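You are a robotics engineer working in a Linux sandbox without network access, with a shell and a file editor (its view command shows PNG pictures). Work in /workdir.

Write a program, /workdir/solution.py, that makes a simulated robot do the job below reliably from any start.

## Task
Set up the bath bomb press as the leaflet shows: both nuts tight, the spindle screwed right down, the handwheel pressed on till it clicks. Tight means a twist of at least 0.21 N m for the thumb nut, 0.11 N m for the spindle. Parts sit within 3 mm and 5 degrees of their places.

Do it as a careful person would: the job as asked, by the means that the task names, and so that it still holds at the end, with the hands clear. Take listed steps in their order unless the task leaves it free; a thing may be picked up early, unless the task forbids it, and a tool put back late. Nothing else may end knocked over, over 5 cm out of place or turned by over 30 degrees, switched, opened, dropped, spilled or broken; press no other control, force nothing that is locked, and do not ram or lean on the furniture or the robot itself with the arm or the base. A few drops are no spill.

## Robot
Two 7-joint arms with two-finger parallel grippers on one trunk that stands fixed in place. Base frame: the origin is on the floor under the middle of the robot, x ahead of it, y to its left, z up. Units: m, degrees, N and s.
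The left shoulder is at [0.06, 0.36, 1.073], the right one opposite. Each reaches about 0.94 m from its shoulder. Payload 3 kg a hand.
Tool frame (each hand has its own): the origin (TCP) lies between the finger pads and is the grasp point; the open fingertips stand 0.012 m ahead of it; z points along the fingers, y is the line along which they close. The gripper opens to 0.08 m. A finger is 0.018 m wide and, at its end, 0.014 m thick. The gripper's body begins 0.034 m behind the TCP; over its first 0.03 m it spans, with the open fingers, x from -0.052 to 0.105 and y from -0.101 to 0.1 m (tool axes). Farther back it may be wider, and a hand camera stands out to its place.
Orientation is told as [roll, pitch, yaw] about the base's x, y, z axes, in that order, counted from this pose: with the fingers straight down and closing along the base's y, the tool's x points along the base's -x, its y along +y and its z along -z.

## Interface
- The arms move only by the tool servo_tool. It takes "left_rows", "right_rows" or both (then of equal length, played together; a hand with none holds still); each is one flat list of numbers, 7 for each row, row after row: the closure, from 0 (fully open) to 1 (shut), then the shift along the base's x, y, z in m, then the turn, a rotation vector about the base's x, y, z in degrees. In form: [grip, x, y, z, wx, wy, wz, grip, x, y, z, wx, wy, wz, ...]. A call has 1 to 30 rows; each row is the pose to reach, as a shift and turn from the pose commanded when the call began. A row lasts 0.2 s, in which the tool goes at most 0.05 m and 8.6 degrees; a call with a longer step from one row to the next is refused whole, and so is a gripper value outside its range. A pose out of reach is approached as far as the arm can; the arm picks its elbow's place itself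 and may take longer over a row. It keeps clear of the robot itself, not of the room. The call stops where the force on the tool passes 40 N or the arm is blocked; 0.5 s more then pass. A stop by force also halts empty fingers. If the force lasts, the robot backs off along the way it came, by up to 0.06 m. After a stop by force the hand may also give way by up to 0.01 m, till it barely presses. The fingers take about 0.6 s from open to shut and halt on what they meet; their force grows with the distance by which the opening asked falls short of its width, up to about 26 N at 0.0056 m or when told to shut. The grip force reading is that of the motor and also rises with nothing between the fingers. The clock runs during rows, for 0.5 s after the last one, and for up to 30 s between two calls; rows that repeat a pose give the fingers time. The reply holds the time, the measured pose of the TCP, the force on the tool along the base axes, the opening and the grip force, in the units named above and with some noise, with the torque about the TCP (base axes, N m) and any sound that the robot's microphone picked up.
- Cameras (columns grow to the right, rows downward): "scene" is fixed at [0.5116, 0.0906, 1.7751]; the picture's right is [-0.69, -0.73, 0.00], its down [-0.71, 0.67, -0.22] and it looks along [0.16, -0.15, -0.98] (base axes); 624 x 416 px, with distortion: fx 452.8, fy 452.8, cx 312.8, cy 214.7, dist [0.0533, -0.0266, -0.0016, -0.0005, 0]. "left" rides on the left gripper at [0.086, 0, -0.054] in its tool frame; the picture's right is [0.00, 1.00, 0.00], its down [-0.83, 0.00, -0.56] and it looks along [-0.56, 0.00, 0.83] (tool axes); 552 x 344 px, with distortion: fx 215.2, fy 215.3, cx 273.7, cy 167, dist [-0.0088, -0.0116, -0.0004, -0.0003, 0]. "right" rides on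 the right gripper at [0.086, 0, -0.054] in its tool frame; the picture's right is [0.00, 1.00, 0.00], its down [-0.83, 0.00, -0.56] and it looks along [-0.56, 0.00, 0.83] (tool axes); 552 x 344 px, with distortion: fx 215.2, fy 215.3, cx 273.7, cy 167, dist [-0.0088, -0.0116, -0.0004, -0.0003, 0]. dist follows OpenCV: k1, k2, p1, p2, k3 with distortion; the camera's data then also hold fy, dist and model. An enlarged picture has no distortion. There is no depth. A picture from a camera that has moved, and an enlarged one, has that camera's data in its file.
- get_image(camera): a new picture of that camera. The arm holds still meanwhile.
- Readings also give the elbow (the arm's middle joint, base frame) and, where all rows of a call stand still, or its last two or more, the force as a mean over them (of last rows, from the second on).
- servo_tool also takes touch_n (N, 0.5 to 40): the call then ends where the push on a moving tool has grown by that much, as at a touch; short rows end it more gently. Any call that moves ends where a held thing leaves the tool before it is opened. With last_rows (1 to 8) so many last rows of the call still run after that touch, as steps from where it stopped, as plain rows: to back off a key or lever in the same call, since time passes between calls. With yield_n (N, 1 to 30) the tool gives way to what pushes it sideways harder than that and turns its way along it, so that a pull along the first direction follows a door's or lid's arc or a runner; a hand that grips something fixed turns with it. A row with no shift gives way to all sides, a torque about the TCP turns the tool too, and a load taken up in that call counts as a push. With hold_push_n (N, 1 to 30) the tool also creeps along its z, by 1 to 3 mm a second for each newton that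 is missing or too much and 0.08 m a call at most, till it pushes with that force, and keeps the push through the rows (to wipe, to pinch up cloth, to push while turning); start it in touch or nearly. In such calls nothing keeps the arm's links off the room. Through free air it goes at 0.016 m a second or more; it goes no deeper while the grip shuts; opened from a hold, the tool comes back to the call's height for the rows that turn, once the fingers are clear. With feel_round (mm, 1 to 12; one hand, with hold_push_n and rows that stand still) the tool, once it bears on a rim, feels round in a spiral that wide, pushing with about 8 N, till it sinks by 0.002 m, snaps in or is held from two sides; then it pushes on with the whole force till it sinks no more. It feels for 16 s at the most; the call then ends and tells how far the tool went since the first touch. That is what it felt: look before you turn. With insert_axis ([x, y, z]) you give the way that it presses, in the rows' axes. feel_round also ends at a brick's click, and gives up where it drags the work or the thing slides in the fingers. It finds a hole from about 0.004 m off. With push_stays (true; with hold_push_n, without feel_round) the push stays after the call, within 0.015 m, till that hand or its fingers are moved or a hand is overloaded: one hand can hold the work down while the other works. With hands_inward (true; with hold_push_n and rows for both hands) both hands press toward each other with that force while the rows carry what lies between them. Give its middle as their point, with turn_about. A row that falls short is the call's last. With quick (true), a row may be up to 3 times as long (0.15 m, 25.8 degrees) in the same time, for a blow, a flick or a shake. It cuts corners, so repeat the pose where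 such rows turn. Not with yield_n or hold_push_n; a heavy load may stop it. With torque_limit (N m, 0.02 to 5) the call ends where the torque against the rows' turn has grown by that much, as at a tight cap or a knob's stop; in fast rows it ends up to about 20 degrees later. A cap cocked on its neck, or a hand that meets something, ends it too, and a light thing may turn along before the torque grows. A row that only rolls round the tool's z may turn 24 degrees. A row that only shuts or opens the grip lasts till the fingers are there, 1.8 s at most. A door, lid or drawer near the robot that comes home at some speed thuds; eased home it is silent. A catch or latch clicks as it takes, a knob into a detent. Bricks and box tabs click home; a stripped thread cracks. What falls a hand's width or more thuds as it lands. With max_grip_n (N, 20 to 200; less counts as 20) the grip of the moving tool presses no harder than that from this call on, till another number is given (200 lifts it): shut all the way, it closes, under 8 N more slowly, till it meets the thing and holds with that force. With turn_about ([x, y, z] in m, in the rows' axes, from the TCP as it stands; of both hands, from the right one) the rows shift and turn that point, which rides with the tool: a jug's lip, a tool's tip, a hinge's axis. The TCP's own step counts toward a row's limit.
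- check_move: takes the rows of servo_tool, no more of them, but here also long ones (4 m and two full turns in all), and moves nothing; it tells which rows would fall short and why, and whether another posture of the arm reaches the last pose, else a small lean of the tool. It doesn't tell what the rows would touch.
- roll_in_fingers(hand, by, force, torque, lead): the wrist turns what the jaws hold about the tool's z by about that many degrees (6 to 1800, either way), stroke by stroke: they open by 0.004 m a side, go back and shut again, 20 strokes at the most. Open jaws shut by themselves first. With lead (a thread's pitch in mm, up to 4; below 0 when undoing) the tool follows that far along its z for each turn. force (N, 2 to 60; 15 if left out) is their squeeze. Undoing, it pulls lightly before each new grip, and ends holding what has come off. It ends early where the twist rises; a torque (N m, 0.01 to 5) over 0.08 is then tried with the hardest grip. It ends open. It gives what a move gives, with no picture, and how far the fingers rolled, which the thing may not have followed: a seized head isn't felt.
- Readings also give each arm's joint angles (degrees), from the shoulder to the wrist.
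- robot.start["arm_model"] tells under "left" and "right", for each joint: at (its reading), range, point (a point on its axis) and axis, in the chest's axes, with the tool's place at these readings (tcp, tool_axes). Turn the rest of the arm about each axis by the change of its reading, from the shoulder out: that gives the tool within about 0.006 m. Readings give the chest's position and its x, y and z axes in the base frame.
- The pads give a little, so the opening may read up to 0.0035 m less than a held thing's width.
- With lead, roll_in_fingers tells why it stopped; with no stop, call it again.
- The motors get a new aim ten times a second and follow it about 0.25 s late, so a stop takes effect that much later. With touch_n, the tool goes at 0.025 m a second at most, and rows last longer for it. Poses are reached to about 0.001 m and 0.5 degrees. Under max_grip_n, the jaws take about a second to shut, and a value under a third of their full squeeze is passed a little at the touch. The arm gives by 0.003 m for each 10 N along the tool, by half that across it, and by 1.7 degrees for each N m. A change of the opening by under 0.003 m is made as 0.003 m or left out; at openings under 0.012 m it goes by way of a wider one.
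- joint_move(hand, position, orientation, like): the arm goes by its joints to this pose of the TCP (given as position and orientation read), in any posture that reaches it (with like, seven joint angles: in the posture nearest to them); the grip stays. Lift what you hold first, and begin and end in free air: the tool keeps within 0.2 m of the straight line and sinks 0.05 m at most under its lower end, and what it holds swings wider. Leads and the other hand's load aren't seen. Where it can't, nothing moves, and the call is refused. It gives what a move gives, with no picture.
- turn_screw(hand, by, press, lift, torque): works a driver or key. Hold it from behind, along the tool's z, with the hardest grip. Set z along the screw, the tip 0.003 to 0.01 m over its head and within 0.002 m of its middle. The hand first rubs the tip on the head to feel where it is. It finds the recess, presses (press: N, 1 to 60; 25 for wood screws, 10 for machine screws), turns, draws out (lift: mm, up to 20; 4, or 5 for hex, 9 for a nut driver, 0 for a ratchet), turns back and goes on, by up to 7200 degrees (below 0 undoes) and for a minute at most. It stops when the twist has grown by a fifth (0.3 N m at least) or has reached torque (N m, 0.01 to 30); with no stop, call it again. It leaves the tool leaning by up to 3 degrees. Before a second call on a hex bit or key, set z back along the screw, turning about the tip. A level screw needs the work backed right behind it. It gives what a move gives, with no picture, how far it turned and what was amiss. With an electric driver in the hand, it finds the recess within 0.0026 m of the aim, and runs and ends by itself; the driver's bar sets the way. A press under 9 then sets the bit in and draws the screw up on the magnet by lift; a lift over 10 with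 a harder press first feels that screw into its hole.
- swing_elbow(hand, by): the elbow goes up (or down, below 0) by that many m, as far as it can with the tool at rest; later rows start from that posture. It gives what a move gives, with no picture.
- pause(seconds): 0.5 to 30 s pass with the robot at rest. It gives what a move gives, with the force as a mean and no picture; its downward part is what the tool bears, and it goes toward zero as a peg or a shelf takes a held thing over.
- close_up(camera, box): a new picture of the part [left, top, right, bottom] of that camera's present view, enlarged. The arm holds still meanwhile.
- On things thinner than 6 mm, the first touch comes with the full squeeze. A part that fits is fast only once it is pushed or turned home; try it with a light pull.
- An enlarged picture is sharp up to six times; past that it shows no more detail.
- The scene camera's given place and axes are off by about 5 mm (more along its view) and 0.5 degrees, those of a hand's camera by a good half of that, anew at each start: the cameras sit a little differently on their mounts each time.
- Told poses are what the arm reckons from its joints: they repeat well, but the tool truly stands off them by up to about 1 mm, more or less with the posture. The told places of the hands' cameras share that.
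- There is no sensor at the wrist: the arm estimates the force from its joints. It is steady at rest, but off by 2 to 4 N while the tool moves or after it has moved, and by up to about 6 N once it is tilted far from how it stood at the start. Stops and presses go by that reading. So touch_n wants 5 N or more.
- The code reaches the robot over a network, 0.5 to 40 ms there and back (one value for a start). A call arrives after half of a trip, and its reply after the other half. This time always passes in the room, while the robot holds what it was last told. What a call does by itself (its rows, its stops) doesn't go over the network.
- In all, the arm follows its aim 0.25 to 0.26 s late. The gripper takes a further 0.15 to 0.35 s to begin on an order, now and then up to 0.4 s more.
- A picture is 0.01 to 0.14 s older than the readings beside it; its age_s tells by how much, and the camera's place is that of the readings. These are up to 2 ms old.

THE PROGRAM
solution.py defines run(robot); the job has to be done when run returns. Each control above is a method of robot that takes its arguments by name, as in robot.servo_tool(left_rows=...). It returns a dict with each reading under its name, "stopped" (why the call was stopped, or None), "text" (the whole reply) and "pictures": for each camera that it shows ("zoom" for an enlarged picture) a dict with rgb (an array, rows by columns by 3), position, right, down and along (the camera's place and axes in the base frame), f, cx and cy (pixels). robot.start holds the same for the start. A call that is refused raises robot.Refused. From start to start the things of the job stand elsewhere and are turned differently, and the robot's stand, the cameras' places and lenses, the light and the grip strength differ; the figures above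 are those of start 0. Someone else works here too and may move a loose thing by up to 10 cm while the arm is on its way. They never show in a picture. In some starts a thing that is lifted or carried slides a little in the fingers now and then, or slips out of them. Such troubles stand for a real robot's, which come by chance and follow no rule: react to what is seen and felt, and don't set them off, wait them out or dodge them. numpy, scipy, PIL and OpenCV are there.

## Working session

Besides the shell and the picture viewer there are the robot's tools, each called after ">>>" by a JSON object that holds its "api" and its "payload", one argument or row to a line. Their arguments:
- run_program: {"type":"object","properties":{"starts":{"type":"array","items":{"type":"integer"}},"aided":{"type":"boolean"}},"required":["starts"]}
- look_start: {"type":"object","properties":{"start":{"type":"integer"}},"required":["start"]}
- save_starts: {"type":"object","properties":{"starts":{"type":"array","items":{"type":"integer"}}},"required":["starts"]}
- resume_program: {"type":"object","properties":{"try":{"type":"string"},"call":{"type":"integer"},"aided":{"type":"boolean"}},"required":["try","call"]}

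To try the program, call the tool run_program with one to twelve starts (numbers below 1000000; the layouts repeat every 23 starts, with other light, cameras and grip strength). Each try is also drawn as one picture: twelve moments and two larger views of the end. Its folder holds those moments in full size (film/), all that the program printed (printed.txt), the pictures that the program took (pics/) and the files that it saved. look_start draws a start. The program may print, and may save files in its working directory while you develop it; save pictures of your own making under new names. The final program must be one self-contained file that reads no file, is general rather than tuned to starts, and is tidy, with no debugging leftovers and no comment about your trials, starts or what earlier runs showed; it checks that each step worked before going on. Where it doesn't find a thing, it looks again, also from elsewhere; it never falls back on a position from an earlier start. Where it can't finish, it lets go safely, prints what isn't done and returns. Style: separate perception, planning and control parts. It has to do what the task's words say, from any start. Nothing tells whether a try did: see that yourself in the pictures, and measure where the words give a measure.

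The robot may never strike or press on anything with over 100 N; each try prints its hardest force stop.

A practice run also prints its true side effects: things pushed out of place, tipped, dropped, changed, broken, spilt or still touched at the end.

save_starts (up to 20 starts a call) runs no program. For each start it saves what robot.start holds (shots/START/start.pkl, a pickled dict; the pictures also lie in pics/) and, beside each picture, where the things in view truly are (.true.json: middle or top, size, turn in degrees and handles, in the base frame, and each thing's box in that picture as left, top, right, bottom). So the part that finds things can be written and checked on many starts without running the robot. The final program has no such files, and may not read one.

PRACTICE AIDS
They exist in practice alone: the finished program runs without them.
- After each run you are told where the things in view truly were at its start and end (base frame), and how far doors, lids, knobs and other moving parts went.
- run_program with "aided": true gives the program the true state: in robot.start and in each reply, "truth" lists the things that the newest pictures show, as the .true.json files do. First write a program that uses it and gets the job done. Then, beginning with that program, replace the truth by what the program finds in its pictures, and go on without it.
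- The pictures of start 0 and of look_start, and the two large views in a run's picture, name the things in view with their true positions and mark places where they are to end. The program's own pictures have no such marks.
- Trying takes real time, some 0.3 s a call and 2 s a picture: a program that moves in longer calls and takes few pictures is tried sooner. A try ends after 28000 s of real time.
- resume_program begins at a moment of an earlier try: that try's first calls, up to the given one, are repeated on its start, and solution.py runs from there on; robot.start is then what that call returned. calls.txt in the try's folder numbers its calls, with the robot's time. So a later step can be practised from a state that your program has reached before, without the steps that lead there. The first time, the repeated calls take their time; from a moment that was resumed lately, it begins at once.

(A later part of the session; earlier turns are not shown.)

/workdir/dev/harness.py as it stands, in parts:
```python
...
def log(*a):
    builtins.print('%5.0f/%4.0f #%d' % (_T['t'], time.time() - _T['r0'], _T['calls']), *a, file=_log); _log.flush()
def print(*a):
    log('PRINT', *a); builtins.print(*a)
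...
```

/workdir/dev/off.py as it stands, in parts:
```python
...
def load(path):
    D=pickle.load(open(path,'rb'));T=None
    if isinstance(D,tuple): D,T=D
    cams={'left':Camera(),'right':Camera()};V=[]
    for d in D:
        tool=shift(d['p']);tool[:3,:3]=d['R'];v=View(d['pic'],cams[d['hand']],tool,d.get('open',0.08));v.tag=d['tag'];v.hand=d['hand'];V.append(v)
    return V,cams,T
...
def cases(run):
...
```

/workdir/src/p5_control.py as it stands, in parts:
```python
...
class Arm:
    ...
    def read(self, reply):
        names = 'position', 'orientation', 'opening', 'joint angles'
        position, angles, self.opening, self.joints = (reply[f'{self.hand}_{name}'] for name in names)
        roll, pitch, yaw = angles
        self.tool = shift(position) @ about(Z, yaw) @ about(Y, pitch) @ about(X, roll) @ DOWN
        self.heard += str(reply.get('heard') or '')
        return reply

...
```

>>> {"api": "run_program", "payload": {
  "starts": [34,36,32,48,50,53],
  "aided": true
}}

```text
start 34: the program ran to its end; ended at 1431 s after 578 calls; force stops 0; side effects: none; picture: runs/049_start34/film.png
truly, at the start (base frame, m): press stand middle [0.746, -0.008, 0.822], turned -52.0 degrees; pink mold cup middle [0.741, 0.219, 0.766], turned -40.0 degrees; mold sleeve middle [0.852, 0.393, 0.779], turned 79.0 degrees; purple plunger middle [0.896, 0.167, 0.782], turned -59.0 degrees; crossbar middle [0.758, -0.275, 0.768], turned -90.0 degrees; thumb nut middle [0.625, -0.199, 0.749], turned -28.0 degrees; thumb nut middle [0.608, -0.308, 0.747], turned 91.0 degrees; spindle middle [0.885, -0.245, 0.755], turned -50.0 degrees; black handwheel middle [0.827, -0.367, 0.763], turned 145.0 degrees; parts board middle [0.758, -0.275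, 0.765], turned -90.0 degrees; parts board middle [0.783, 0.283, 0.745], turned -93.0 degrees
truly, at the end (base frame, m): press stand middle [0.727, -0.018, 0.822], turned -53.0 degrees; pink mold cup middle [0.727, -0.019, 0.77], turned -28.0 degrees; mold sleeve middle [0.727, -0.02, 0.789], turned -2.0 degrees; purple plunger middle [0.728, -0.02, 0.823], turned 1.0 degrees; crossbar middle [0.726, -0.018, 0.883], turned -53.0 degrees; thumb nut middle [0.771, -0.076, 0.894], turned 95.0 degrees; thumb nut middle [0.683, 0.039, 0.894], turned 162.0 degrees; spindle middle [0.726, -0.018, 0.892], turned -55.0 degrees; black handwheel middle [0.726, -0.018, 0.926], turned 173.0 degrees
The press is set up.

start 36: the program ran to its end; ended at 1345 s after 495 calls; force stops 0; side effects: none; picture: runs/049_start36/film.png
truly, at the start (base frame, m): press stand middle [0.709, -0.013, 0.822], turned 140.0 degrees; pink mold cup middle [0.643, 0.194, 0.766], turned 127.0 degrees; mold sleeve middle [0.707, 0.317, 0.779], turned -91.0 degrees; purple plunger middle [0.809, 0.234, 0.787], turned -90.0 degrees; crossbar middle [0.758, -0.275, 0.768], turned -90.0 degrees; thumb nut middle [0.67, -0.197, 0.757], turned 64.0 degrees; thumb nut middle [0.616, -0.281, 0.747], turned -4.0 degrees; spindle middle [0.91, -0.252, 0.753], turned -94.0 degrees; black handwheel middle [0.835, -0.347, 0.763], turned -110.0 degrees; parts board middle [0.758, -0.275, 0.765], turned -90.0 degrees; parts board middle [0.744, 0.284, 0.745], turned -90.0 degrees
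truly, at the end (base frame, m): press stand middle [0.709, -0.014, 0.822], turned 140.0 degrees; pink mold cup middle [0.71, -0.013, 0.77], turned 103.0 degrees; mold sleeve middle [0.71, -0.012, 0.789], turned -155.0 degrees; purple plunger middle [0.71, -0.012, 0.823], turned -140.0 degrees; crossbar middle [0.709, -0.014, 0.883], turned 140.0 degrees; thumb nut middle [0.764, -0.06, 0.894], turned 47.0 degrees; thumb nut middle [0.654, 0.033, 0.894], turned 15.0 degrees; spindle middle [0.709, -0.014, 0.892], turned -78.0 degrees; black handwheel middle [0.709, -0.014, 0.926], turned -77.0 degrees
The press is set up.

start 32: the program ran to its end; ended at 1430 s after 547 calls; force stops 1, the hardest at 286 N; side effects: none; picture: runs/049_start32/film.png
truly, at the start (base frame, m): press stand middle [0.719, -0.001, 0.822], turned -64.0 degrees; pink mold cup middle [0.643, 0.24, 0.766], turned 81.0 degrees; mold sleeve middle [0.688, 0.426, 0.769], turned -8.0 degrees; purple plunger middle [0.872, 0.156, 0.782], turned -22.0 degrees; crossbar middle [0.76, -0.279, 0.768], turned -94.0 degrees; thumb nut middle [0.71, -0.189, 0.757], turned 46.0 degrees; thumb nut middle [0.704, -0.268, 0.757], turned -84.0 degrees; spindle middle [0.812, -0.228, 0.764], turned -117.0 degrees; black handwheel middle [0.837, -0.339, 0.763], turned -94.0 degrees; parts board middle [0.755, 0.276, 0.745], turned -87.0 degrees; parts board middle [0.76, -0.279, 0.765], turned -94.0 degrees
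truly, at the end (base frame, m): press stand middle [0.718, -0.002, 0.822], turned -63.0 degrees; pink mold cup middle [0.718, -0.002, 0.77], turned 94.0 degrees; mold sleeve middle [0.717, -0.003, 0.789], turned -15.0 degrees; purple plunger middle [0.717, -0.003, 0.823], turned 63.0 degrees; crossbar middle [0.718, -0.003, 0.883], turned -63.0 degrees; thumb nut middle [0.686, 0.063, 0.894], turned 15.0 degrees; thumb nut middle [0.75, -0.066, 0.894], turned -78.0 degrees; spindle middle [0.718, -0.003, 0.892], turned -39.0 degrees; black handwheel middle [0.718, -0.003, 0.926], turned -54.0 degrees
Trouble: the sleeve slipped out of the fingers.
Trouble: the fingers met something beside the thumb nut.
The press is set up.

start 48: the program ran to its end; ended at 1423 s after 533 calls; force stops 0; side effects: none; picture: runs/049_start48/film.png
truly, at the start (base frame, m): press stand middle [0.692, 0.008, 0.822], turned 58.0 degrees; pink mold cup middle [0.609, 0.188, 0.761], turned -110.0 degrees; mold sleeve middle [0.748, 0.439, 0.775], turned 63.0 degrees; purple plunger middle [0.809, 0.227, 0.787], turned -83.0 degrees; crossbar middle [0.747, -0.278, 0.768], turned -96.0 degrees; thumb nut middle [0.793, -0.271, 0.757], turned -12.0 degrees; thumb nut middle [0.675, -0.287, 0.757], turned 144.0 degrees; spindle middle [0.877, -0.26, 0.755], turned 87.0 degrees; black handwheel middle [0.814, -0.398, 0.763], turned -25.0 degrees; parts board middle [0.74, 0.303, 0.745], turned -83.0 degrees; parts board middle [0.747, -0.278, 0.765], turned -96.0 degrees
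truly, at the end (base frame, m): press stand middle [0.671, -0.004, 0.822], turned 60.0 degrees; pink mold cup middle [0.671, -0.004, 0.77], turned -175.0 degrees; mold sleeve middle [0.671, -0.003, 0.789], turned 60.0 degrees; purple plunger middle [0.672, -0.004, 0.823], turned -125.0 degrees; crossbar middle [0.67, -0.004, 0.883], turned -120.0 degrees; thumb nut middle [0.635, -0.066, 0.894], turned -55.0 degrees; thumb nut middle [0.707, 0.059, 0.894], turned 174.0 degrees; spindle middle [0.67, -0.004, 0.892], turned -44.0 degrees; black handwheel middle [0.67, -0.004, 0.926], turned 6.0 degrees
Trouble: the cup has been moved.
The press is set up.

start 50: the program ran to its end; ended at 1381 s after 530 calls; force stops 0; side effects: none; picture: runs/049_start50/film.png
truly, at the start (base frame, m): press stand middle [0.784, -0.021, 0.822], turned 60.0 degrees; pink mold cup middle [0.645, 0.326, 0.766], turned 113.0 degrees; mold sleeve middle [0.753, 0.375, 0.779], turned -126.0 degrees; purple plunger middle [0.823, 0.179, 0.787], turned -38.0 degrees; crossbar middle [0.758, -0.275, 0.768], turned -90.0 degrees; thumb nut middle [0.631, -0.222, 0.753], turned -34.0 degrees; thumb nut middle [0.602, -0.296, 0.747], turned -167.0 degrees; spindle middle [0.866, -0.207, 0.764], turned -128.0 degrees; black handwheel middle [0.838, -0.33, 0.763], turned -90.0 degrees; parts board middle [0.755, 0.269, 0.745], turned -93.0 degrees; parts board middle [0.758, -0.275, 0.765], turned -90.0 degrees
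truly, at the end (base frame, m): press stand middle [0.685, -0.036, 0.822], turned 57.0 degrees; pink mold cup middle [0.684, -0.036, 0.77], turned 53.0 degrees; mold sleeve middle [0.684, -0.037, 0.789], turned 157.0 degrees; purple plunger middle [0.683, -0.037, 0.823], turned -92.0 degrees; crossbar middle [0.686, -0.035, 0.883], turned -123.0 degrees; thumb nut middle [0.646, -0.097, 0.894], turned 91.0 degrees; thumb nut middle [0.724, 0.025, 0.894], turned -76.0 degrees; spindle middle [0.686, -0.035, 0.892], turned -94.0 degrees; black handwheel middle [0.686, -0.035, 0.926], turned -57.0 degrees
Trouble: the sleeve slipped out of the fingers.
The press is set up.

start 53: the program ran to its end; ended at 1326 s after 522 calls; force stops 0; side effects: none; picture: runs/049_start53/film.png
truly, at the start (base frame, m): press stand middle [0.694, 0.052, 0.822], turned -3.0 degrees; pink mold cup middle [0.594, 0.303, 0.756], turned -31.0 degrees; mold sleeve middle [0.804, 0.439, 0.779], turned 156.0 degrees; purple plunger middle [0.817, 0.244, 0.787], turned 165.0 degrees; crossbar middle [0.756, -0.237, 0.768], turned -93.0 degrees; thumb nut middle [0.629, -0.156, 0.75], turned -144.0 degrees; thumb nut middle [0.679, -0.273, 0.757], turned -93.0 degrees; spindle middle [0.882, -0.184, 0.756], turned -13.0 degrees; black handwheel middle [0.819, -0.338, 0.763], turned 86.0 degrees; parts board middle [0.751, 0.358, 0.745], turned -94.0 degrees; parts board middle [0.756, -0.237, 0.765], turned -93.0 degrees
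truly, at the end (base frame, m): press stand middle [0.67, 0.0, 0.822], turned -5.0 degrees; pink mold cup middle [0.67, 0.0, 0.77], turned -37.0 degrees; mold sleeve middle [0.67, 0.0, 0.789], turned 126.0 degrees; purple plunger middle [0.67, 0.001, 0.823], turned 143.0 degrees; crossbar middle [0.669, 0.0, 0.883], turned 175.0 degrees; thumb nut middle [0.598, 0.006, 0.894], turned 170.0 degrees; thumb nut middle [0.741, -0.006, 0.894], turned -111.0 degrees; spindle middle [0.669, 0.0, 0.892], turned -67.0 degrees; black handwheel middle [0.669, 0.0, 0.926], turned 122.0 degrees
The press is set up.
```

```bash
cd /workdir && grep -n -B12 -A14 "met something beside" runs/049_start32/log.txt | cut -c1-260; grep -n "overload\|passed\|40 N" runs/049_start32/log.txt | cut -c1-300; cat /tmp/seq.py
```

```text
123-  750/ 878 #328    refine in tighten thumb nut [ 0.7501 -0.0638  0.8999] t2 ERR [-0.9  1.2  0.9] t0 by [-0.2  0.1 -0.1] e0.85 c0.96 n88 o65 
124-  806/ 975 #332      . roll_in_fingers {'hand': 'right', 'by': 720, 'force': 15, 'torque': 0.3, 'lead': 1.25} fingers rolled: 720.0 | strokes: 6
125-  806/ 976 #333     screw (False, 720.0) p [ 0.75   -0.064   0.9054] lean 0.5 open 0.0426 [16.4, 47.8, 10.0, 71.4, -8.5, 62.0, -26.6]
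126-  806/ 976 #334    refine in tighten thumb nut [ 0.7501 -0.0637  0.8979] t2 ERR [-0.9  1.3  0.9] t0 by [-0.   0.1  0.5] e0.86 c0.93 n87 o66 
127-  862/1084 #338      . roll_in_fingers {'hand': 'right', 'by': 720, 'force': 15, 'torque': 0.3, 'lead': 1.25} fingers rolled: 720.0 | strokes: 6
128-  863/1085 #339     screw (False, 720.0) p [ 0.7495 -0.0648  0.9028] lean 1.0 open 0.0426 [15.2, 48.0, 11.3, 71.6, -8.6, 61.7, -25.8]
129-  863/1085 #340    refine in tighten thumb nut [ 0.7498 -0.0638  0.8949] t2 ERR [-0.2  2.2  0.9] t0 by [-0.3 -0.  -0.5] e0.84 c0.94 n77 o67 
130-  869/1099 #344      . roll_in_fingers {'hand': 'right', 'by': 360, 'force': 15, 'torque': 0.3, 'lead': 1.25} stopped: force passed its limit at 286 N (the readings are from after the stop); cp is now the measured one | fingers rolled: 1.0 | strokes: 1
131-  871/1101 #345     screw (False, 1.0) p [ 0.7632 -0.0489  0.9376] lean 3.9 open 0.0280 [16.9, 46.9, 10.7, 69.4, -9.5, 60.7, -23.4]
132-  871/1101 #346    refine in tighten thumb nut [ 0.7501 -0.064   0.8955] t2 ERR [-0.9  2.   0.5] t0 by [ 0.3 -0.2  0.6] e0.83 c1.00 n73 o68 
133-  874/1105 #347      . servo_tool {'touch_n': 9} stopped in row 12 (right hand): force changed by as much as was asked; cp now lies on the row's line, as far along as the tool got
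134-  874/1105 #347     creep touched True p [ 0.754  -0.0625  0.9156] lean 0.8 open 0.0281 short [ -3.8  -4.  -11.1]
135:  874/1105 #347 PRINT Trouble: the fingers met something beside the thumb nut.
136-  888/1123 #357    refit True stand [0.7181 0.0002 0.8228] t0 ERR [0.1 2.2 0.8] t0 e0.69 c0.74 n459 o69
137-  888/1123 #357   find_stand fitted 5
138-  894/1128 #361    refit True thumb nut [ 0.7503 -0.0645  0.8959] t3 ERR [-0.7  1.5  0.9] t0 e0.86 c0.84 n155 o70
139-  894/1128 #361   sits True [0.5197 1.4173 2.7619]
140-  900/1131 #366    refine in tighten thumb nut [ 0.75   -0.0644  0.8952] t3 ERR [-1.   1.6  0.2] t0 by [-0.2  0.1 -0.7] e0.86 c0.91 n75 o71 
141-  932/1186 #371      . roll_in_fingers {'hand': 'right', 'by': 360, 'force': 15, 'torque': 0.3, 'lead': 1.25} fingers rolled: 208.0 | strokes: 4 | stopped: the twist at the wrist rose to the torque asked for
142-  933/1187 #372     screw (True, 208.0) p [ 0.75   -0.0642  0.9018] lean 0.3 open 0.0428 [22.3, 47.4, 1.3, 72.0, -1.2, 60.8, -37.1]
143-  933/1187 #373    refine in tighten thumb nut [ 0.7497 -0.0645  0.8952] t3 ERR [-1.3  1.5  1.2] t0 by [-0.3 -0.1  0.7] e0.85 c0.98 n82 o72 
144-  973/1255 #377      . roll_in_fingers {'hand': 'right', 'by': 360, 'force': 15, 'torque': 0.3, 'lead': 1.25} fingers rolled: 169.0 | strokes: 5 | stopped: the twist at the wrist rose to the torque asked for
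145-  975/1257 #378     screw (True, 169.0) p [ 0.7499 -0.0648  0.9034] lean 0.3 open 0.0455 [19.0, 47.3, 5.9, 72.2, -4.7, 60.8, -37.4]
146-  985/1264 #385    refit True thumb nut [ 0.7501 -0.0646  0.8954] t3 ERR [-0.9  1.4  1.4] t0 e0.73 c0.87 n162 o73
147-  985/1264 #385   sits True [0.4855 0.9587 2.7725]
148-  985/1264 #385 DONE 6
149-  995/1272 #391    find  spindle [ 0.8001 -0.221   0.7657] t90 ERR [-0.9  1.   1.7] t90 e0.65 c1.00 n224 o74
130:  869/1099 #344      . roll_in_fingers {'hand': 'right', 'by': 360, 'force': 15, 'torque': 0.3, 'lead': 1.25} stopped: force passed its limit at 286 N (the readings are from after the stop); cp is now the measured one | fingers rolled: 1.0 | strokes: 1
import sys,glob,numpy as np,cv2
run,a,b=sys.argv[1],int(sys.argv[2]),int(sys.argv[3]); step=int(sys.argv[4]) if len(sys.argv)>4 else 1
calls=[l.split() for l in open(f'/workdir/runs/{run}/calls.txt')]
cu=[int(c[0]) for c in calls if c[-1]=='close_up']
fs=sorted(glob.glob(f'/workdir/runs/{run}/pics/*zoom.png'),key=lambda f:int(f.split('/')[-1].split('_')[0]))
ims=[]
for c,f in [x for x in zip(cu,fs) if a<=x[0]<=b][::step]:
    im=cv2.resize(cv2.imread(f),(320,200)); cv2.putText(im,str(c),(4,18),0,0.6,(0,0,255),2); ims.append(im)
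while len(ims)%6: ims.append(ims[0]*0)
cv2.imwrite('/tmp/m.png',np.vstack([np.hstack(ims[k:k+6]) for k in range(0,len(ims),6)])); print(len(cu),len(fs),len(ims))
```

```bash
cd /workdir && sed -n 322,350p runs/049_start32/calls.txt | tr '\n' ';'; python -c "
from PIL import Image
import glob
fs=[glob.glob('runs/049_start32/o%03d*'%k)[0] for k in (66,67,68,72)]
ims=[Image.open(f).convert('RGB') for f in fs]; w,h=ims[0].size
m=Image.new('RGB',(2*w,2*h))
for k,i in enumerate(ims): m.paste(i,(k%2*w,k//2*h))
m.save('/tmp/m.png')"; grep -l "passed its limit" runs/*/log.txt; grep -h "passed its limit" runs/*/log.txt | cut -c1-220; grep -h "roll_in_fingers" runs/*/log.txt | wc -l
```

```text
322 694.6 s servo_tool;323 695.3 s servo_tool;324 696.0 s servo_tool;325 696.8 s servo_tool;326 749.3 s roll_in_fingers;327 750.0 s servo_tool;328 750.0 s close_up;329 751.0 s servo_tool;330 751.7 s servo_tool;331 752.4 s servo_tool;332 805.7 s roll_in_fingers;333 806.5 s servo_tool;334 806.5 s close_up;335 807.2 s servo_tool;336 808.0 s servo_tool;337 808.7 s servo_tool;338 861.9 s roll_in_fingers;339 862.6 s servo_tool;340 862.6 s close_up;341 863.4 s servo_tool;342 864.1 s servo_tool;343 864.9 s servo_tool;344 869.0 s roll_in_fingers;345 871.0 s servo_tool;346 871.0 s close_up;347 873.9 s servo_tool;348 875.4 s pause;349 876.3 s joint_move;350 877.8 s pause;runs/022_start4/log.txt
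runs/023_start0/log.txt
runs/023_start2/log.txt
runs/024_start2/log.txt
runs/025_start1/log.txt
runs/027_start7/log.txt
runs/027_start8/log.txt
runs/049_start32/log.txt
  124/  87 #77      . servo_tool {} stops so far: 1, the hardest at 40 N | stopped in row 8 (right hand): the force on the tool passed its limit at 40 N (the readings are from after the stop); the commanded pose is now t
  151/ 114 #96      . servo_tool {} stops so far: 2, the hardest at 40 N | stopped in row 4 (right hand): the force on the tool passed its limit at 40 N (the readings are from after the stop); the commanded pose is now t
  327/ 245 #196      . servo_tool {} stopped in row 17 (right hand): force passed its limit at 40 N (the readings are from after the stop); cp is now the measured one
  327/ 245 #196 PRINT Trouble: the right arm stopped: stopped in row 17 (right hand): the force on the tool passed its limit at 40 N (the readings are from after the stop); the commanded pose is now the measured one.
  465/ 337 #278      . servo_tool {} stopped in row 16 (right hand): force passed its limit at 40 N (the readings are from after the stop); cp is now the measured one
  465/ 337 #278 PRINT Trouble: the right arm stopped: stopped in row 16 (right hand): the force on the tool passed its limit at 40 N (the readings are from after the stop); the commanded pose is now the measured one.
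  518/ 397 #310      . servo_tool {} stopped in row 12 (right hand): force passed its limit at 50 N (the readings are from after the stop); cp is now the measured one
  518/ 397 #310 PRINT Trouble: the right arm stopped: stopped in row 12 (right hand): the force on the tool passed its limit at 50 N (the readings are from after the stop); the commanded pose is now the measured one.
  688/ 507 #408      . servo_tool {} stopped in row 12 (right hand): force passed its limit at 47 N (the readings are from after the stop); cp is now the measured one
  688/ 507 #408 PRINT Trouble: the right arm stopped: stopped in row 12 (right hand): the force on the tool passed its limit at 47 N (the readings are from after the stop); the commanded pose is now the measured one.
  163/ 123 #95      . servo_tool {'touch_n': 9} stopped in row 4 (right hand): force passed its limit at 40 N (the readings are from after the stop); cp is now the measured one
  120/ 128 #70      . servo_tool {} stopped in row 3 (left hand): force passed its limit at 40 N (the readings are from after the stop); cp is now the measured one
  123/ 111 #72      . servo_tool {'touch_n': 25} stopped in row 9 (left hand): force passed its limit at 40 N (the readings are from after the stop); cp is now the measured one
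  188/ 161 #110      . servo_tool {'touch_n': 9} stopped in row 6 (left hand): force passed its limit at 40 N (the readings are from after the stop); cp is now the measured one
  869/1099 #344      . roll_in_fingers {'hand': 'right', 'by': 360, 'force': 15, 'torque': 0.3, 'lead': 1.25} stopped: force passed its limit at 286 N (the readings are from after the stop); cp is now the measured one | 
387
```

View /tmp/m.png

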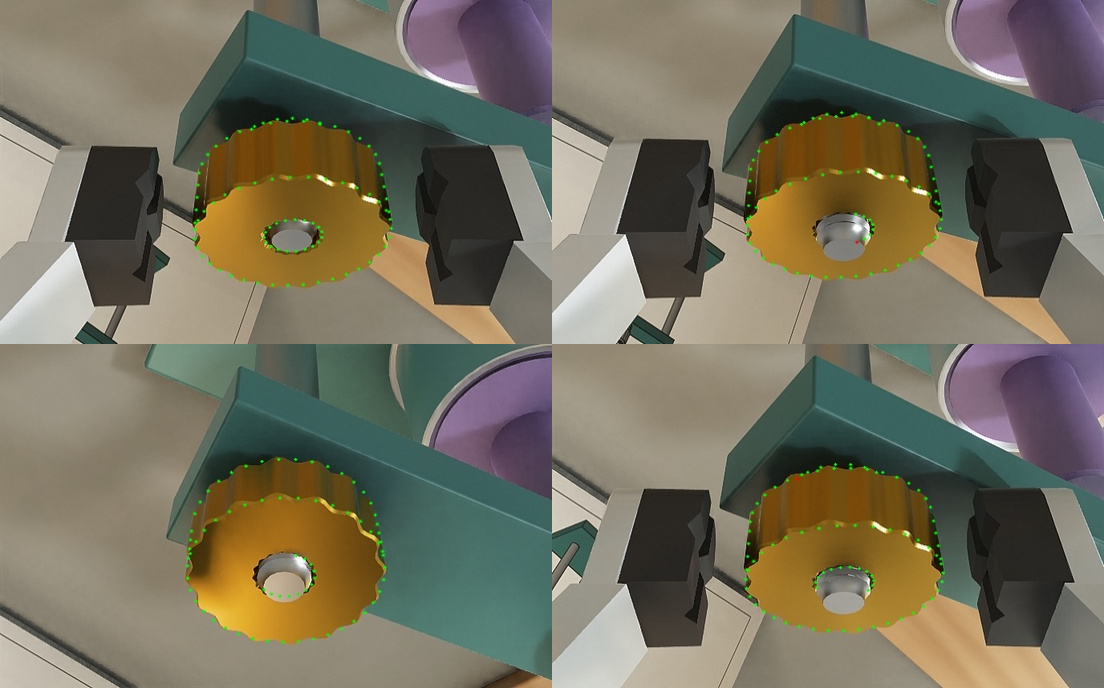

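```bash
cd /workdir && cat > solution.py <<'E'
def run(robot):
    print(robot.start['text'])
    r = robot.roll_in_fingers(hand='right', by=360, force=15, torque=0.3, lead=1.25)
    print(r['text'])
    r = robot.get_image(camera='scene')
    r = robot.pause(seconds=1); print(r['text'])
E
```

```text
(no output)
```

>>> {"api": "resume_program", "payload": {
  "try": "049_start32",
  "call": 343,
  "aided": true
}}

```text
start 32: the program ran to its end; ended at 871 s after 3 calls; force stops 1, the hardest at 286 N; side effects: none; picture: runs/050_start32/film.png
truly, at the start (base frame, m): press stand middle [0.719, -0.001, 0.822], turned -64.0 degrees; pink mold cup middle [0.643, 0.24, 0.766], turned 81.0 degrees; mold sleeve middle [0.688, 0.426, 0.769], turned -8.0 degrees; purple plunger middle [0.872, 0.156, 0.782], turned -22.0 degrees; crossbar middle [0.76, -0.279, 0.768], turned -94.0 degrees; thumb nut middle [0.71, -0.189, 0.757], turned 46.0 degrees; thumb nut middle [0.704, -0.268, 0.757], turned -84.0 degrees; spindle middle [0.812, -0.228, 0.764], turned -117.0 degrees; black handwheel middle [0.837, -0.339, 0.763], turned -94.0 degrees; parts board middle [0.755, 0.276, 0.745], turned -87.0 degrees; parts board middle [0.76, -0.279, 0.765], turned -94.0 degrees
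truly, at the end (base frame, m): press stand middle [0.718, -0.002, 0.822], turned -63.0 degrees; pink mold cup middle [0.718, -0.002, 0.77], turned 95.0 degrees; mold sleeve middle [0.717, -0.003, 0.789], turned -15.0 degrees; purple plunger middle [0.718, -0.003, 0.823], turned 63.0 degrees; crossbar middle [0.718, -0.003, 0.883], turned -63.0 degrees; thumb nut middle [0.686, 0.063, 0.894], turned 15.0 degrees; thumb nut middle [0.751, -0.066, 0.895], turned 113.0 degrees; spindle middle [0.801, -0.222, 0.764], turned 154.0 degrees; black handwheel middle [0.837, -0.339, 0.763], turned -94.0 degrees; parts board middle [0.76, -0.279, 0.765], turned -94.0 degrees; bath bomb press leaflet middle [1.052, -0.024, 0.873], turned -83.0 degrees; parts board middle [0.755, 0.276, 0.745], turned -87.0 degrees
ft_position: [0.4202, 0.3596, 1.129]
left_orientation: [0.0, 0.1, -0.2]
left_wrist_force: [2.0, 0.2, -1.5]
left_ft_torque: [-0.14, 0.11, -0.22]
left_opening: 0.0799
left_grip_force: 0.1
left_joint angles: [-9.4, -36.2, 7.9, 143.9, 4.9, 72.2, -4.7]
left_elbow: [-0.0572, 0.329, 1.3762]
right_position: [0.7502, -0.0664, 0.9032]
right_orientation: [-0.1, 0.2, 52.9]
right_wrist_force: [-0.2, 0.1, -0.2]
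right_ft_torque: [0.01, 0.0, -0.08]
right_opening: 0.0426
right_grip_force: 0.1
right_joint angles: [15.6, 47.7, 10.8, 72.3, -9.4, 61.1, -25.3]
right_elbow: [0.333, -0.267, 1.2261]
right joints allow a turn about the tool's z of: [160.0, -200.0]
chest position: [-0.0001, 0.0, 1.0732]
chest axes: [[1.0, 0.0, 0.0], [0.0, 1.0, 0.0], [0.0, 0.0, 1.0]]
time: 869.0
left_position: [0.4206, 0.3596, 1.129]
left_orientation: [0.0, 0.1, -0.2]
left_wrist_force: [0.7, -1.1, -0.9]
left_ft_torque: [0.01, 0.04, -0.21]
left_opening: 0.0799
left_grip_force: 0.0
left_joint angles: [-9.4, -36.2, 7.9, 143.9, 4.9, 72.1, -4.7]
left_elbow: [-0.0572, 0.329, 1.3762]
right_position: [0.7561, -0.0567, 0.9144]
right_orientation: [-0.8, -1.0, 49.8]
right_wrist_force: [-3.7, -5.7, -12.1]
right_ft_torque: [0.02, -0.37, 0.07]
right_opening: 0.0277
right_grip_force: 34.9
right_joint angles: [16.7, 47.8, 10.3, 70.5, -9.1, 61.2, -21.9]
right_elbow: [0.3321, -0.2629, 1.225]
chest position: [0.0003, -0.0002, 1.0732]
chest axes: [[1.0, 0.0003, -0.0004], [-0.0003, 1.0, 0.0003], [0.0004, -0.0003, 1.0]]
stops so far: 1, the hardest at 286 N
stopped: the force on the tool passed its limit at 286 N (the readings are from after the stop); the commanded pose is now the measured one
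fingers rolled: 1.0
strokes: 1
time: 870.5
left_position: [0.4202, 0.3597, 1.129]
left_orientation: [0.0, 0.1, -0.2]
left_wrist_force: [0.4, 0.2, -0.9]
left_mean force: [0.67, 0.04, -0.88]
left_ft_torque: [-0.04, -0.03, -0.23]
left_opening: 0.0799
left_grip_force: 0.0
left_joint angles: [-9.4, -36.2, 7.9, 143.9, 4.9, 72.2, -4.7]
left_elbow: [-0.0572, 0.329, 1.3762]
right_position: [0.7638, -0.0489, 0.9373]
right_orientation: [-2.1, -3.3, 50.0]
right_wrist_force: [-1.1, 0.6, 0.7]
right_mean force: [-1.15, 0.89, 0.9]
right_ft_torque: [0.05, -0.19, -0.04]
right_opening: 0.0
right_grip_force: 33.5
right_joint angles: [17.0, 46.9, 10.4, 69.3, -9.2, 60.6, -21.8]
right_elbow: [0.329, -0.262, 1.2301]
chest position: [-0.0001, 0.0, 1.0732]
chest axes: [[1.0, 0.0, 0.0], [0.0, 1.0, 0.0], [0.0, 0.0, 1.0]]
stops so far: 1, the hardest at 286 N
```

```bash
cd /workdir && cat > solution.py <<'E'
def run(robot):
    def show(t, r): print(t, r['time'], r['right_position'], r['right_orientation'], r['right_wrist_force'], r['right_ft_torque'], r['right_opening'], r['right_grip_force'], r['stopped'], r.get('fingers rolled'))
    for o in (0.036, 0.033, 0.030, 0.027, 0.024, 0):
        show(o, robot.servo_tool(right_rows=[1 - o / 0.08, 0, 0, 0, 0, 0, 0] * 3))
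    show('o', robot.servo_tool(right_rows=[1 - 0.0426 / 0.08, 0, 0, 0, 0, 0, 0] * 3))
    show('r', robot.roll_in_fingers(hand='right', by=30, force=15, torque=0.3, lead=1.25))
E
```

```text
(no output)
```

>>> {"api": "resume_program", "payload": {
  "try": "049_start32",
  "call": 343,
  "aided": true
}}

```text
start 32: the program ran to its end; ended at 888 s after 8 calls; force stops 0; side effects: none; picture: runs/051_start32/film.png
truly, at the start (base frame, m): press stand middle [0.719, -0.001, 0.822], turned -64.0 degrees; pink mold cup middle [0.643, 0.24, 0.766], turned 81.0 degrees; mold sleeve middle [0.688, 0.426, 0.769], turned -8.0 degrees; purple plunger middle [0.872, 0.156, 0.782], turned -22.0 degrees; crossbar middle [0.76, -0.279, 0.768], turned -94.0 degrees; thumb nut middle [0.71, -0.189, 0.757], turned 46.0 degrees; thumb nut middle [0.704, -0.268, 0.757], turned -84.0 degrees; spindle middle [0.812, -0.228, 0.764], turned -117.0 degrees; black handwheel middle [0.837, -0.339, 0.763], turned -94.0 degrees; parts board middle [0.755, 0.276, 0.745], turned -87.0 degrees; parts board middle [0.76, -0.279, 0.765], turned -94.0 degrees
truly, at the end (base frame, m): press stand middle [0.719, -0.001, 0.822], turned -64.0 degrees; mold sleeve middle [0.72, -0.001, 0.789], turned -20.0 degrees; purple plunger middle [0.721, -0.001, 0.823], turned 58.0 degrees; crossbar middle [0.719, -0.002, 0.883], turned -64.0 degrees; thumb nut middle [0.687, 0.064, 0.894], turned 24.0 degrees; thumb nut middle [0.75, -0.066, 0.894], turned -76.0 degrees; spindle middle [0.801, -0.222, 0.764], turned 154.0 degrees; black handwheel middle [0.837, -0.339, 0.763], turned -94.0 degrees; parts board middle [0.76, -0.279, 0.765], turned -94.0 degrees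; bath bomb press leaflet middle [1.052, -0.024, 0.873], turned -83.0 degrees; parts board middle [0.755, 0.276, 0.745], turned -87.0 degrees
0.036 866.4 [0.7503, -0.0669, 0.9028] [0.3, 0.4, 53.4] [0.1, 0.4, -0.9] [0.0, 0.02, -0.06] 0.0356 0.0 None None
0.033 867.5 [0.7503, -0.0669, 0.9029] [0.3, 0.4, 53.4] [0.2, 0.3, -0.8] [-0.01, 0.04, -0.05] 0.0325 0.1 None None
0.03 868.6 [0.7497, -0.0663, 0.9029] [0.4, 0.4, 53.4] [-1.5, 1.9, -0.2] [-0.02, 0.09, -0.02] 0.0298 1.2 None None
0.027 869.7 [0.749, -0.0657, 0.903] [0.2, 0.3, 53.1] [-5.5, 2.5, 0.3] [-0.1, 0.09, -0.1] 0.0274 16.8 None None
0.024 870.9 [0.749, -0.0657, 0.903] [0.2, 0.4, 53.2] [-6.4, 2.2, 0.7] [-0.09, 0.02, -0.09] 0.0274 21.9 None None
0 872.2 [0.749, -0.0657, 0.903] [0.2, 0.3, 53.2] [-3.5, 4.0, -0.4] [-0.08, -0.02, -0.05] 0.0272 43.1 None None
o 874.1 [0.749, -0.0657, 0.903] [0.1, 0.3, 53.2] [0.6, 1.4, -0.6] [-0.08, 0.03, -0.07] 0.0421 0.1 None None
r 887.6 [0.7486, -0.0655, 0.903] [0.0, 0.1, 35.5] [0.1, 2.2, -0.1] [-0.07, 0.02, -0.05] 0.0426 0.0 the twist at the wrist rose to the torque asked for 11.0
```

View /workdir/runs/050_start32/film.png

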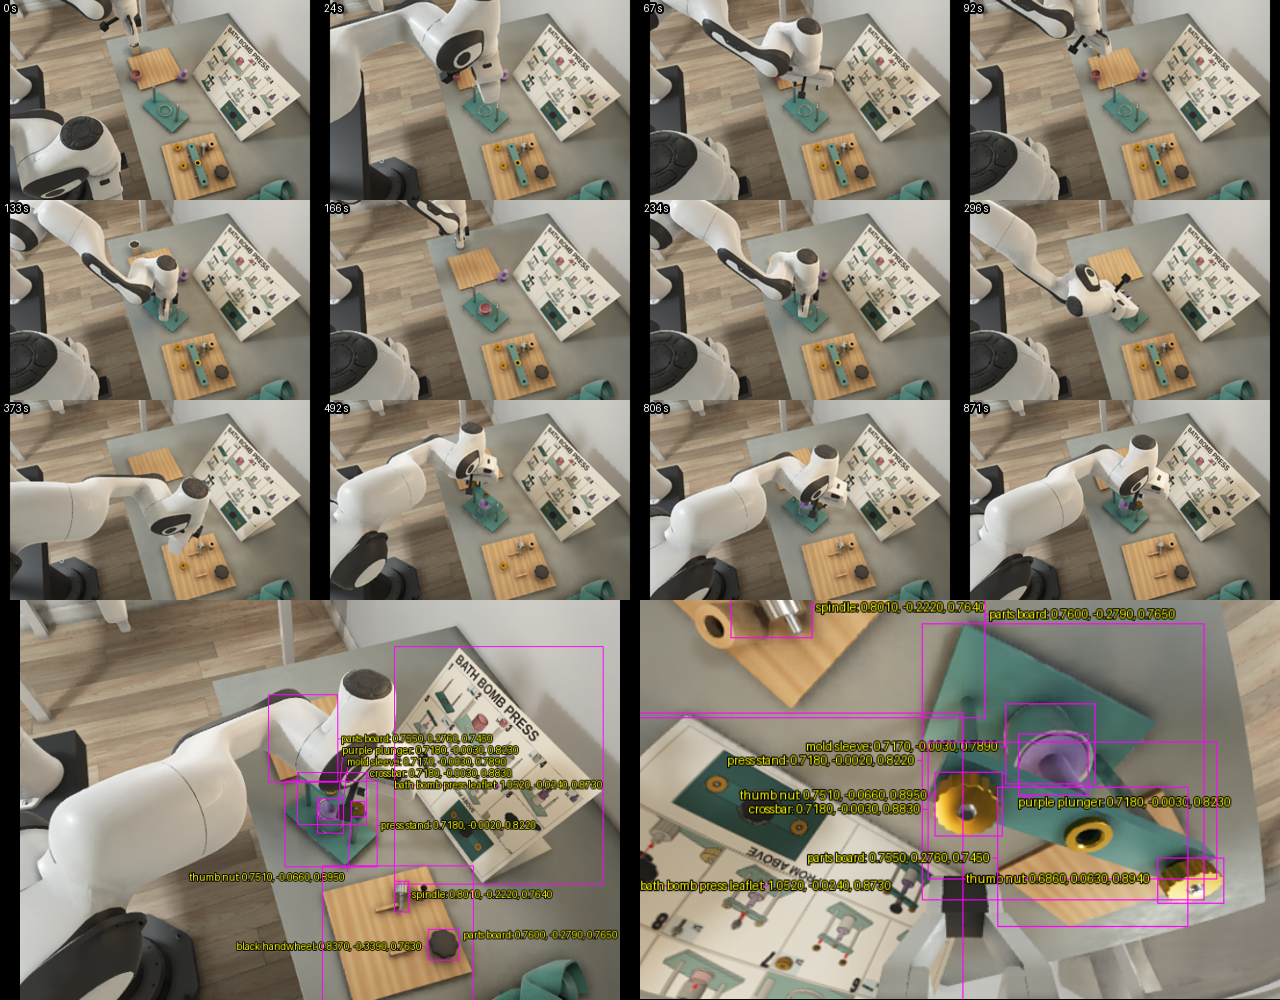

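```bash
cd /workdir && cat > /tmp/ny.py <<'E'
import pickle,glob,sys,numpy as np,re
for d in sorted(glob.glob('/workdir/runs/%s'%sys.argv[1])):
    try: C=pickle.load(open(d+'/cases.pkl','rb'))
    except Exception: continue
    done={m[1]:int(m[0]) for m in re.findall(r'#(\d+) DONE (\d)',open(d+'/log.txt').read())}
    seq={'a':[],'b':[],'s':[]}
    for c in C:
        T=c['truth']; st=[t for t in T if t['name'].endswith('stand')]
        if not st: continue
        st=st[0]; ax=np.array([np.cos(np.radians(st['yaw'])),np.sin(np.radians(st['yaw']))])
        for t in T:
            z=t['centre'][2]; rel=round((t['yaw']-st['yaw'])%360)
            if t['name'].endswith('nut') and 0.893<z<0.8945: seq['a' if (np.array(t['centre'][:2])-st['centre'][:2])@ax<0 else 'b'].append(rel)
            if t['name']=='spindle' and 0.89<z<0.8925: seq['s'].append(rel)
    print(d[-12:],*[[x for k,x in enumerate(v) if k==0 or abs(x-v[k-1])>0] for v in seq.values()])
E
python /tmp/ny.py '04[0-35-69]_*'; python - <<'E'
import pickle
C=pickle.load(open('/workdir/runs/049_start32/cases.pkl','rb')); print([t for t in C[-1]['truth'] if 'nut' in t['name']])
E
```

```text
[{'name': 'thumb nut', 'centre': [0.686, 0.063, 0.894], 'size': [0.03, 0.03, 0.015], 'yaw': 15.0, 'tilt': 0, 'foot_top_z': [0.887, 0.902]}, {'name': 'thumb nut', 'centre': [0.75, -0.066, 0.894], 'size': [0.03, 0.03, 0.015], 'yaw': -78.0, 'tilt': 0, 'foot_top_z': [0.887, 0.902]}]Traceback (most recent call last):
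  File "/tmp/ny.py", line 12, in <module>
    z=t['centre'][2]; rel=round((t['yaw']-st['yaw'])%360)
                                 ~^^^^^^^
KeyError: 'yaw'
```

```bash
cd /workdir && sed -i "s/(t\['yaw'\]-st/(t.get('yaw',0)-st/" /tmp/ny.py; python /tmp/ny.py '04[0-35-69]_*'; grep -h "roll_in_fingers" runs/049_start32/log.txt | cut -c1-200
```

```text
/043_start12 [] [] []
/045_start23 [241, 242] [121] [154]
/045_start25 [] [336] []
/045_start27 [37, 38] [41, 40, 41] [302]
/045_start28 [118] [86] [122]
/045_start29 [136] [139] [328]
/045_start37 [280] [121] [29]
/046_start25 [86] [259] [69]
/046_start30 [267] [236] [282]
/046_start31 [] [] []
/046_start32 [358, 359, 0] [84] [26]
/046_start33 [160, 161] [300] [67]
/046_start38 [226] [323] [22]
/049_start32 [87, 88, 78] [345] [24]
/049_start34 [215, 214, 215] [148] [358]
/049_start36 [267] [235] [142]
/049_start48 [245] [114, 113, 114] [256]
/049_start50 [34] [227] [209]
/049_start53 [175] [254] [298]
  492/ 498 #256      . roll_in_fingers {'hand': 'right', 'by': 720, 'force': 15, 'torque': 0.3, 'lead': 1.25} fingers rolled: 720.0 | strokes: 6
  548/ 583 #262      . roll_in_fingers {'hand': 'right', 'by': 720, 'force': 15, 'torque': 0.3, 'lead': 1.25} fingers rolled: 720.0 | strokes: 6
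  604/ 684 #268      . roll_in_fingers {'hand': 'right', 'by': 720, 'force': 15, 'torque': 0.3, 'lead': 1.25} fingers rolled: 720.0 | strokes: 6
  620/ 714 #274      . roll_in_fingers {'hand': 'right', 'by': 360, 'force': 15, 'torque': 0.3, 'lead': 1.25} fingers rolled: 11.0 | strokes: 2 | stopped: the twist at the wrist rose to the torque ask
  749/ 877 #326      . roll_in_fingers {'hand': 'right', 'by': 720, 'force': 15, 'torque': 0.3, 'lead': 1.25} fingers rolled: 720.0 | strokes: 6
  806/ 975 #332      . roll_in_fingers {'hand': 'right', 'by': 720, 'force': 15, 'torque': 0.3, 'lead': 1.25} fingers rolled: 720.0 | strokes: 6
  862/1084 #338      . roll_in_fingers {'hand': 'right', 'by': 720, 'force': 15, 'torque': 0.3, 'lead': 1.25} fingers rolled: 720.0 | strokes: 6
  869/1099 #344      . roll_in_fingers {'hand': 'right', 'by': 360, 'force': 15, 'torque': 0.3, 'lead': 1.25} stopped: force passed its limit at 286 N (the readings are from after the stop); cp is now
  932/1186 #371      . roll_in_fingers {'hand': 'right', 'by': 360, 'force': 15, 'torque': 0.3, 'lead': 1.25} fingers rolled: 208.0 | strokes: 4 | stopped: the twist at the wrist rose to the torque as
  973/1255 #377      . roll_in_fingers {'hand': 'right', 'by': 360, 'force': 15, 'torque': 0.3, 'lead': 1.25} fingers rolled: 169.0 | strokes: 5 | stopped: the twist at the wrist rose to the torque as
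 1178/1476 #456      . roll_in_fingers {'hand': 'left', 'by': 720, 'force': 15, 'torque': 0.2, 'lead': 1.75} fingers rolled: 720.0 | strokes: 6
 1224/1541 #462      . roll_in_fingers {'hand': 'left', 'by': 720, 'force': 15, 'torque': 0.2, 'lead': 1.75} fingers rolled: 720.0 | strokes: 5
 1285/1624 #468      . roll_in_fingers {'hand': 'left', 'by': 720, 'force': 15, 'torque': 0.2, 'lead': 1.75} fingers rolled: 672.0 | strokes: 6 | stopped: the twist at the wrist rose to the torque ask
 1304/1647 #474      . roll_in_fingers {'hand': 'left', 'by': 360, 'force': 15, 'torque': 0.2, 'lead': 1.75} fingers rolled: 2.0 | strokes: 2 | stopped: the twist at the wrist rose to the torque asked
```

```bash
cd /workdir && cat > solution.py <<'E'
def run(robot):
    def show(t, r): print(t, r['time'], r['right_position'], r['right_orientation'], r['right_wrist_force'], r['right_ft_torque'], r['right_opening'], r['right_grip_force'], r['stopped'], r.get('fingers rolled'))
    show('o', robot.servo_tool(right_rows=[1 - 0.0426 / 0.08, 0, 0, 0, 0, 0, 0]))
    show('r', robot.roll_in_fingers(hand='right', by=360, force=15, torque=0.3, lead=1.25))
E
```

```text
(no output)
```

>>> {"api": "resume_program", "payload": {
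  "try": "049_start32",
  "call": 343,
  "aided": true
}}

```text
start 32: the program ran to its end; ended at 879 s after 2 calls; force stops 0; side effects: none; picture: runs/052_start32/film.png
truly, at the start (base frame, m): press stand middle [0.719, -0.001, 0.822], turned -64.0 degrees; pink mold cup middle [0.643, 0.24, 0.766], turned 81.0 degrees; mold sleeve middle [0.688, 0.426, 0.769], turned -8.0 degrees; purple plunger middle [0.872, 0.156, 0.782], turned -22.0 degrees; crossbar middle [0.76, -0.279, 0.768], turned -94.0 degrees; thumb nut middle [0.71, -0.189, 0.757], turned 46.0 degrees; thumb nut middle [0.704, -0.268, 0.757], turned -84.0 degrees; spindle middle [0.812, -0.228, 0.764], turned -117.0 degrees; black handwheel middle [0.837, -0.339, 0.763], turned -94.0 degrees; parts board middle [0.755, 0.276, 0.745], turned -87.0 degrees; parts board middle [0.76, -0.279, 0.765], turned -94.0 degrees
truly, at the end (base frame, m): press stand middle [0.719, -0.001, 0.822], turned -64.0 degrees; mold sleeve middle [0.72, -0.001, 0.789], turned -20.0 degrees; purple plunger middle [0.721, -0.001, 0.823], turned 58.0 degrees; crossbar middle [0.719, -0.001, 0.883], turned -64.0 degrees; thumb nut middle [0.687, 0.064, 0.894], turned 24.0 degrees; thumb nut middle [0.75, -0.066, 0.894], turned -77.0 degrees; spindle middle [0.801, -0.222, 0.764], turned 154.0 degrees; black handwheel middle [0.837, -0.339, 0.763], turned -94.0 degrees; parts board middle [0.76, -0.279, 0.765], turned -94.0 degrees; bath bomb press leaflet middle [1.052, -0.024, 0.873], turned -83.0 degrees; parts board middle [0.755, 0.276, 0.745], turned -87.0 degrees
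o 865.6 [0.7503, -0.0664, 0.9032] [-0.1, 0.2, 52.9] [-0.3, -0.1, -0.1] [0.04, 0.0, -0.09] 0.0426 0.0 None None
r 879.0 [0.7488, -0.065, 0.903] [0.1, -0.1, 35.3] [-0.5, 1.7, -0.4] [-0.09, -0.12, 0.05] 0.0426 0.1 the twist at the wrist rose to the torque asked for 11.0
```

```bash
cd /workdir && cat > solution.py <<'E'
def run(robot):
    def show(t, r): print(t, r['time'], r['right_position'], r['right_orientation'], r['right_wrist_force'], r['right_ft_torque'], r['right_opening'], r['right_grip_force'], r['stopped'], r.get('fingers rolled'))
    show('r', robot.roll_in_fingers(hand='right', by=6, force=15))
    show('r', robot.roll_in_fingers(hand='right', by=360, force=15, torque=0.3, lead=1.25))
E
```

```text
(no output)
```

>>> {"api": "resume_program", "payload": {
  "try": "049_start32",
  "call": 343,
  "aided": true
}}

```text
start 32: the program ran to its end; ended at 884 s after 2 calls; force stops 0; side effects: none; picture: runs/053_start32/film.png
truly, at the start (base frame, m): press stand middle [0.719, -0.001, 0.822], turned -64.0 degrees; pink mold cup middle [0.643, 0.24, 0.766], turned 81.0 degrees; mold sleeve middle [0.688, 0.426, 0.769], turned -8.0 degrees; purple plunger middle [0.872, 0.156, 0.782], turned -22.0 degrees; crossbar middle [0.76, -0.279, 0.768], turned -94.0 degrees; thumb nut middle [0.71, -0.189, 0.757], turned 46.0 degrees; thumb nut middle [0.704, -0.268, 0.757], turned -84.0 degrees; spindle middle [0.812, -0.228, 0.764], turned -117.0 degrees; black handwheel middle [0.837, -0.339, 0.763], turned -94.0 degrees; parts board middle [0.755, 0.276, 0.745], turned -87.0 degrees; parts board middle [0.76, -0.279, 0.765], turned -94.0 degrees
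truly, at the end (base frame, m): press stand middle [0.719, -0.001, 0.822], turned -64.0 degrees; mold sleeve middle [0.72, -0.001, 0.789], turned -20.0 degrees; purple plunger middle [0.721, -0.001, 0.823], turned 58.0 degrees; crossbar middle [0.719, -0.001, 0.883], turned -64.0 degrees; thumb nut middle [0.687, 0.064, 0.894], turned 24.0 degrees; thumb nut middle [0.75, -0.066, 0.894], turned -76.0 degrees; spindle middle [0.801, -0.222, 0.764], turned 154.0 degrees; black handwheel middle [0.837, -0.339, 0.763], turned -94.0 degrees; parts board middle [0.76, -0.279, 0.765], turned -94.0 degrees; bath bomb press leaflet middle [1.052, -0.024, 0.873], turned -83.0 degrees; parts board middle [0.755, 0.276, 0.745], turned -87.0 degrees
r 870.6 [0.749, -0.0651, 0.9029] [0.0, 0.2, 47.3] [-1.0, -0.6, -0.1] [0.15, -0.15, -0.08] 0.0426 0.2 None 6.0
r 883.5 [0.749, -0.0649, 0.903] [0.0, 0.2, 36.9] [0.0, 1.3, -0.6] [0.0, -0.17, -0.14] 0.0426 0.0 the twist at the wrist rose to the torque asked for 2.0
```

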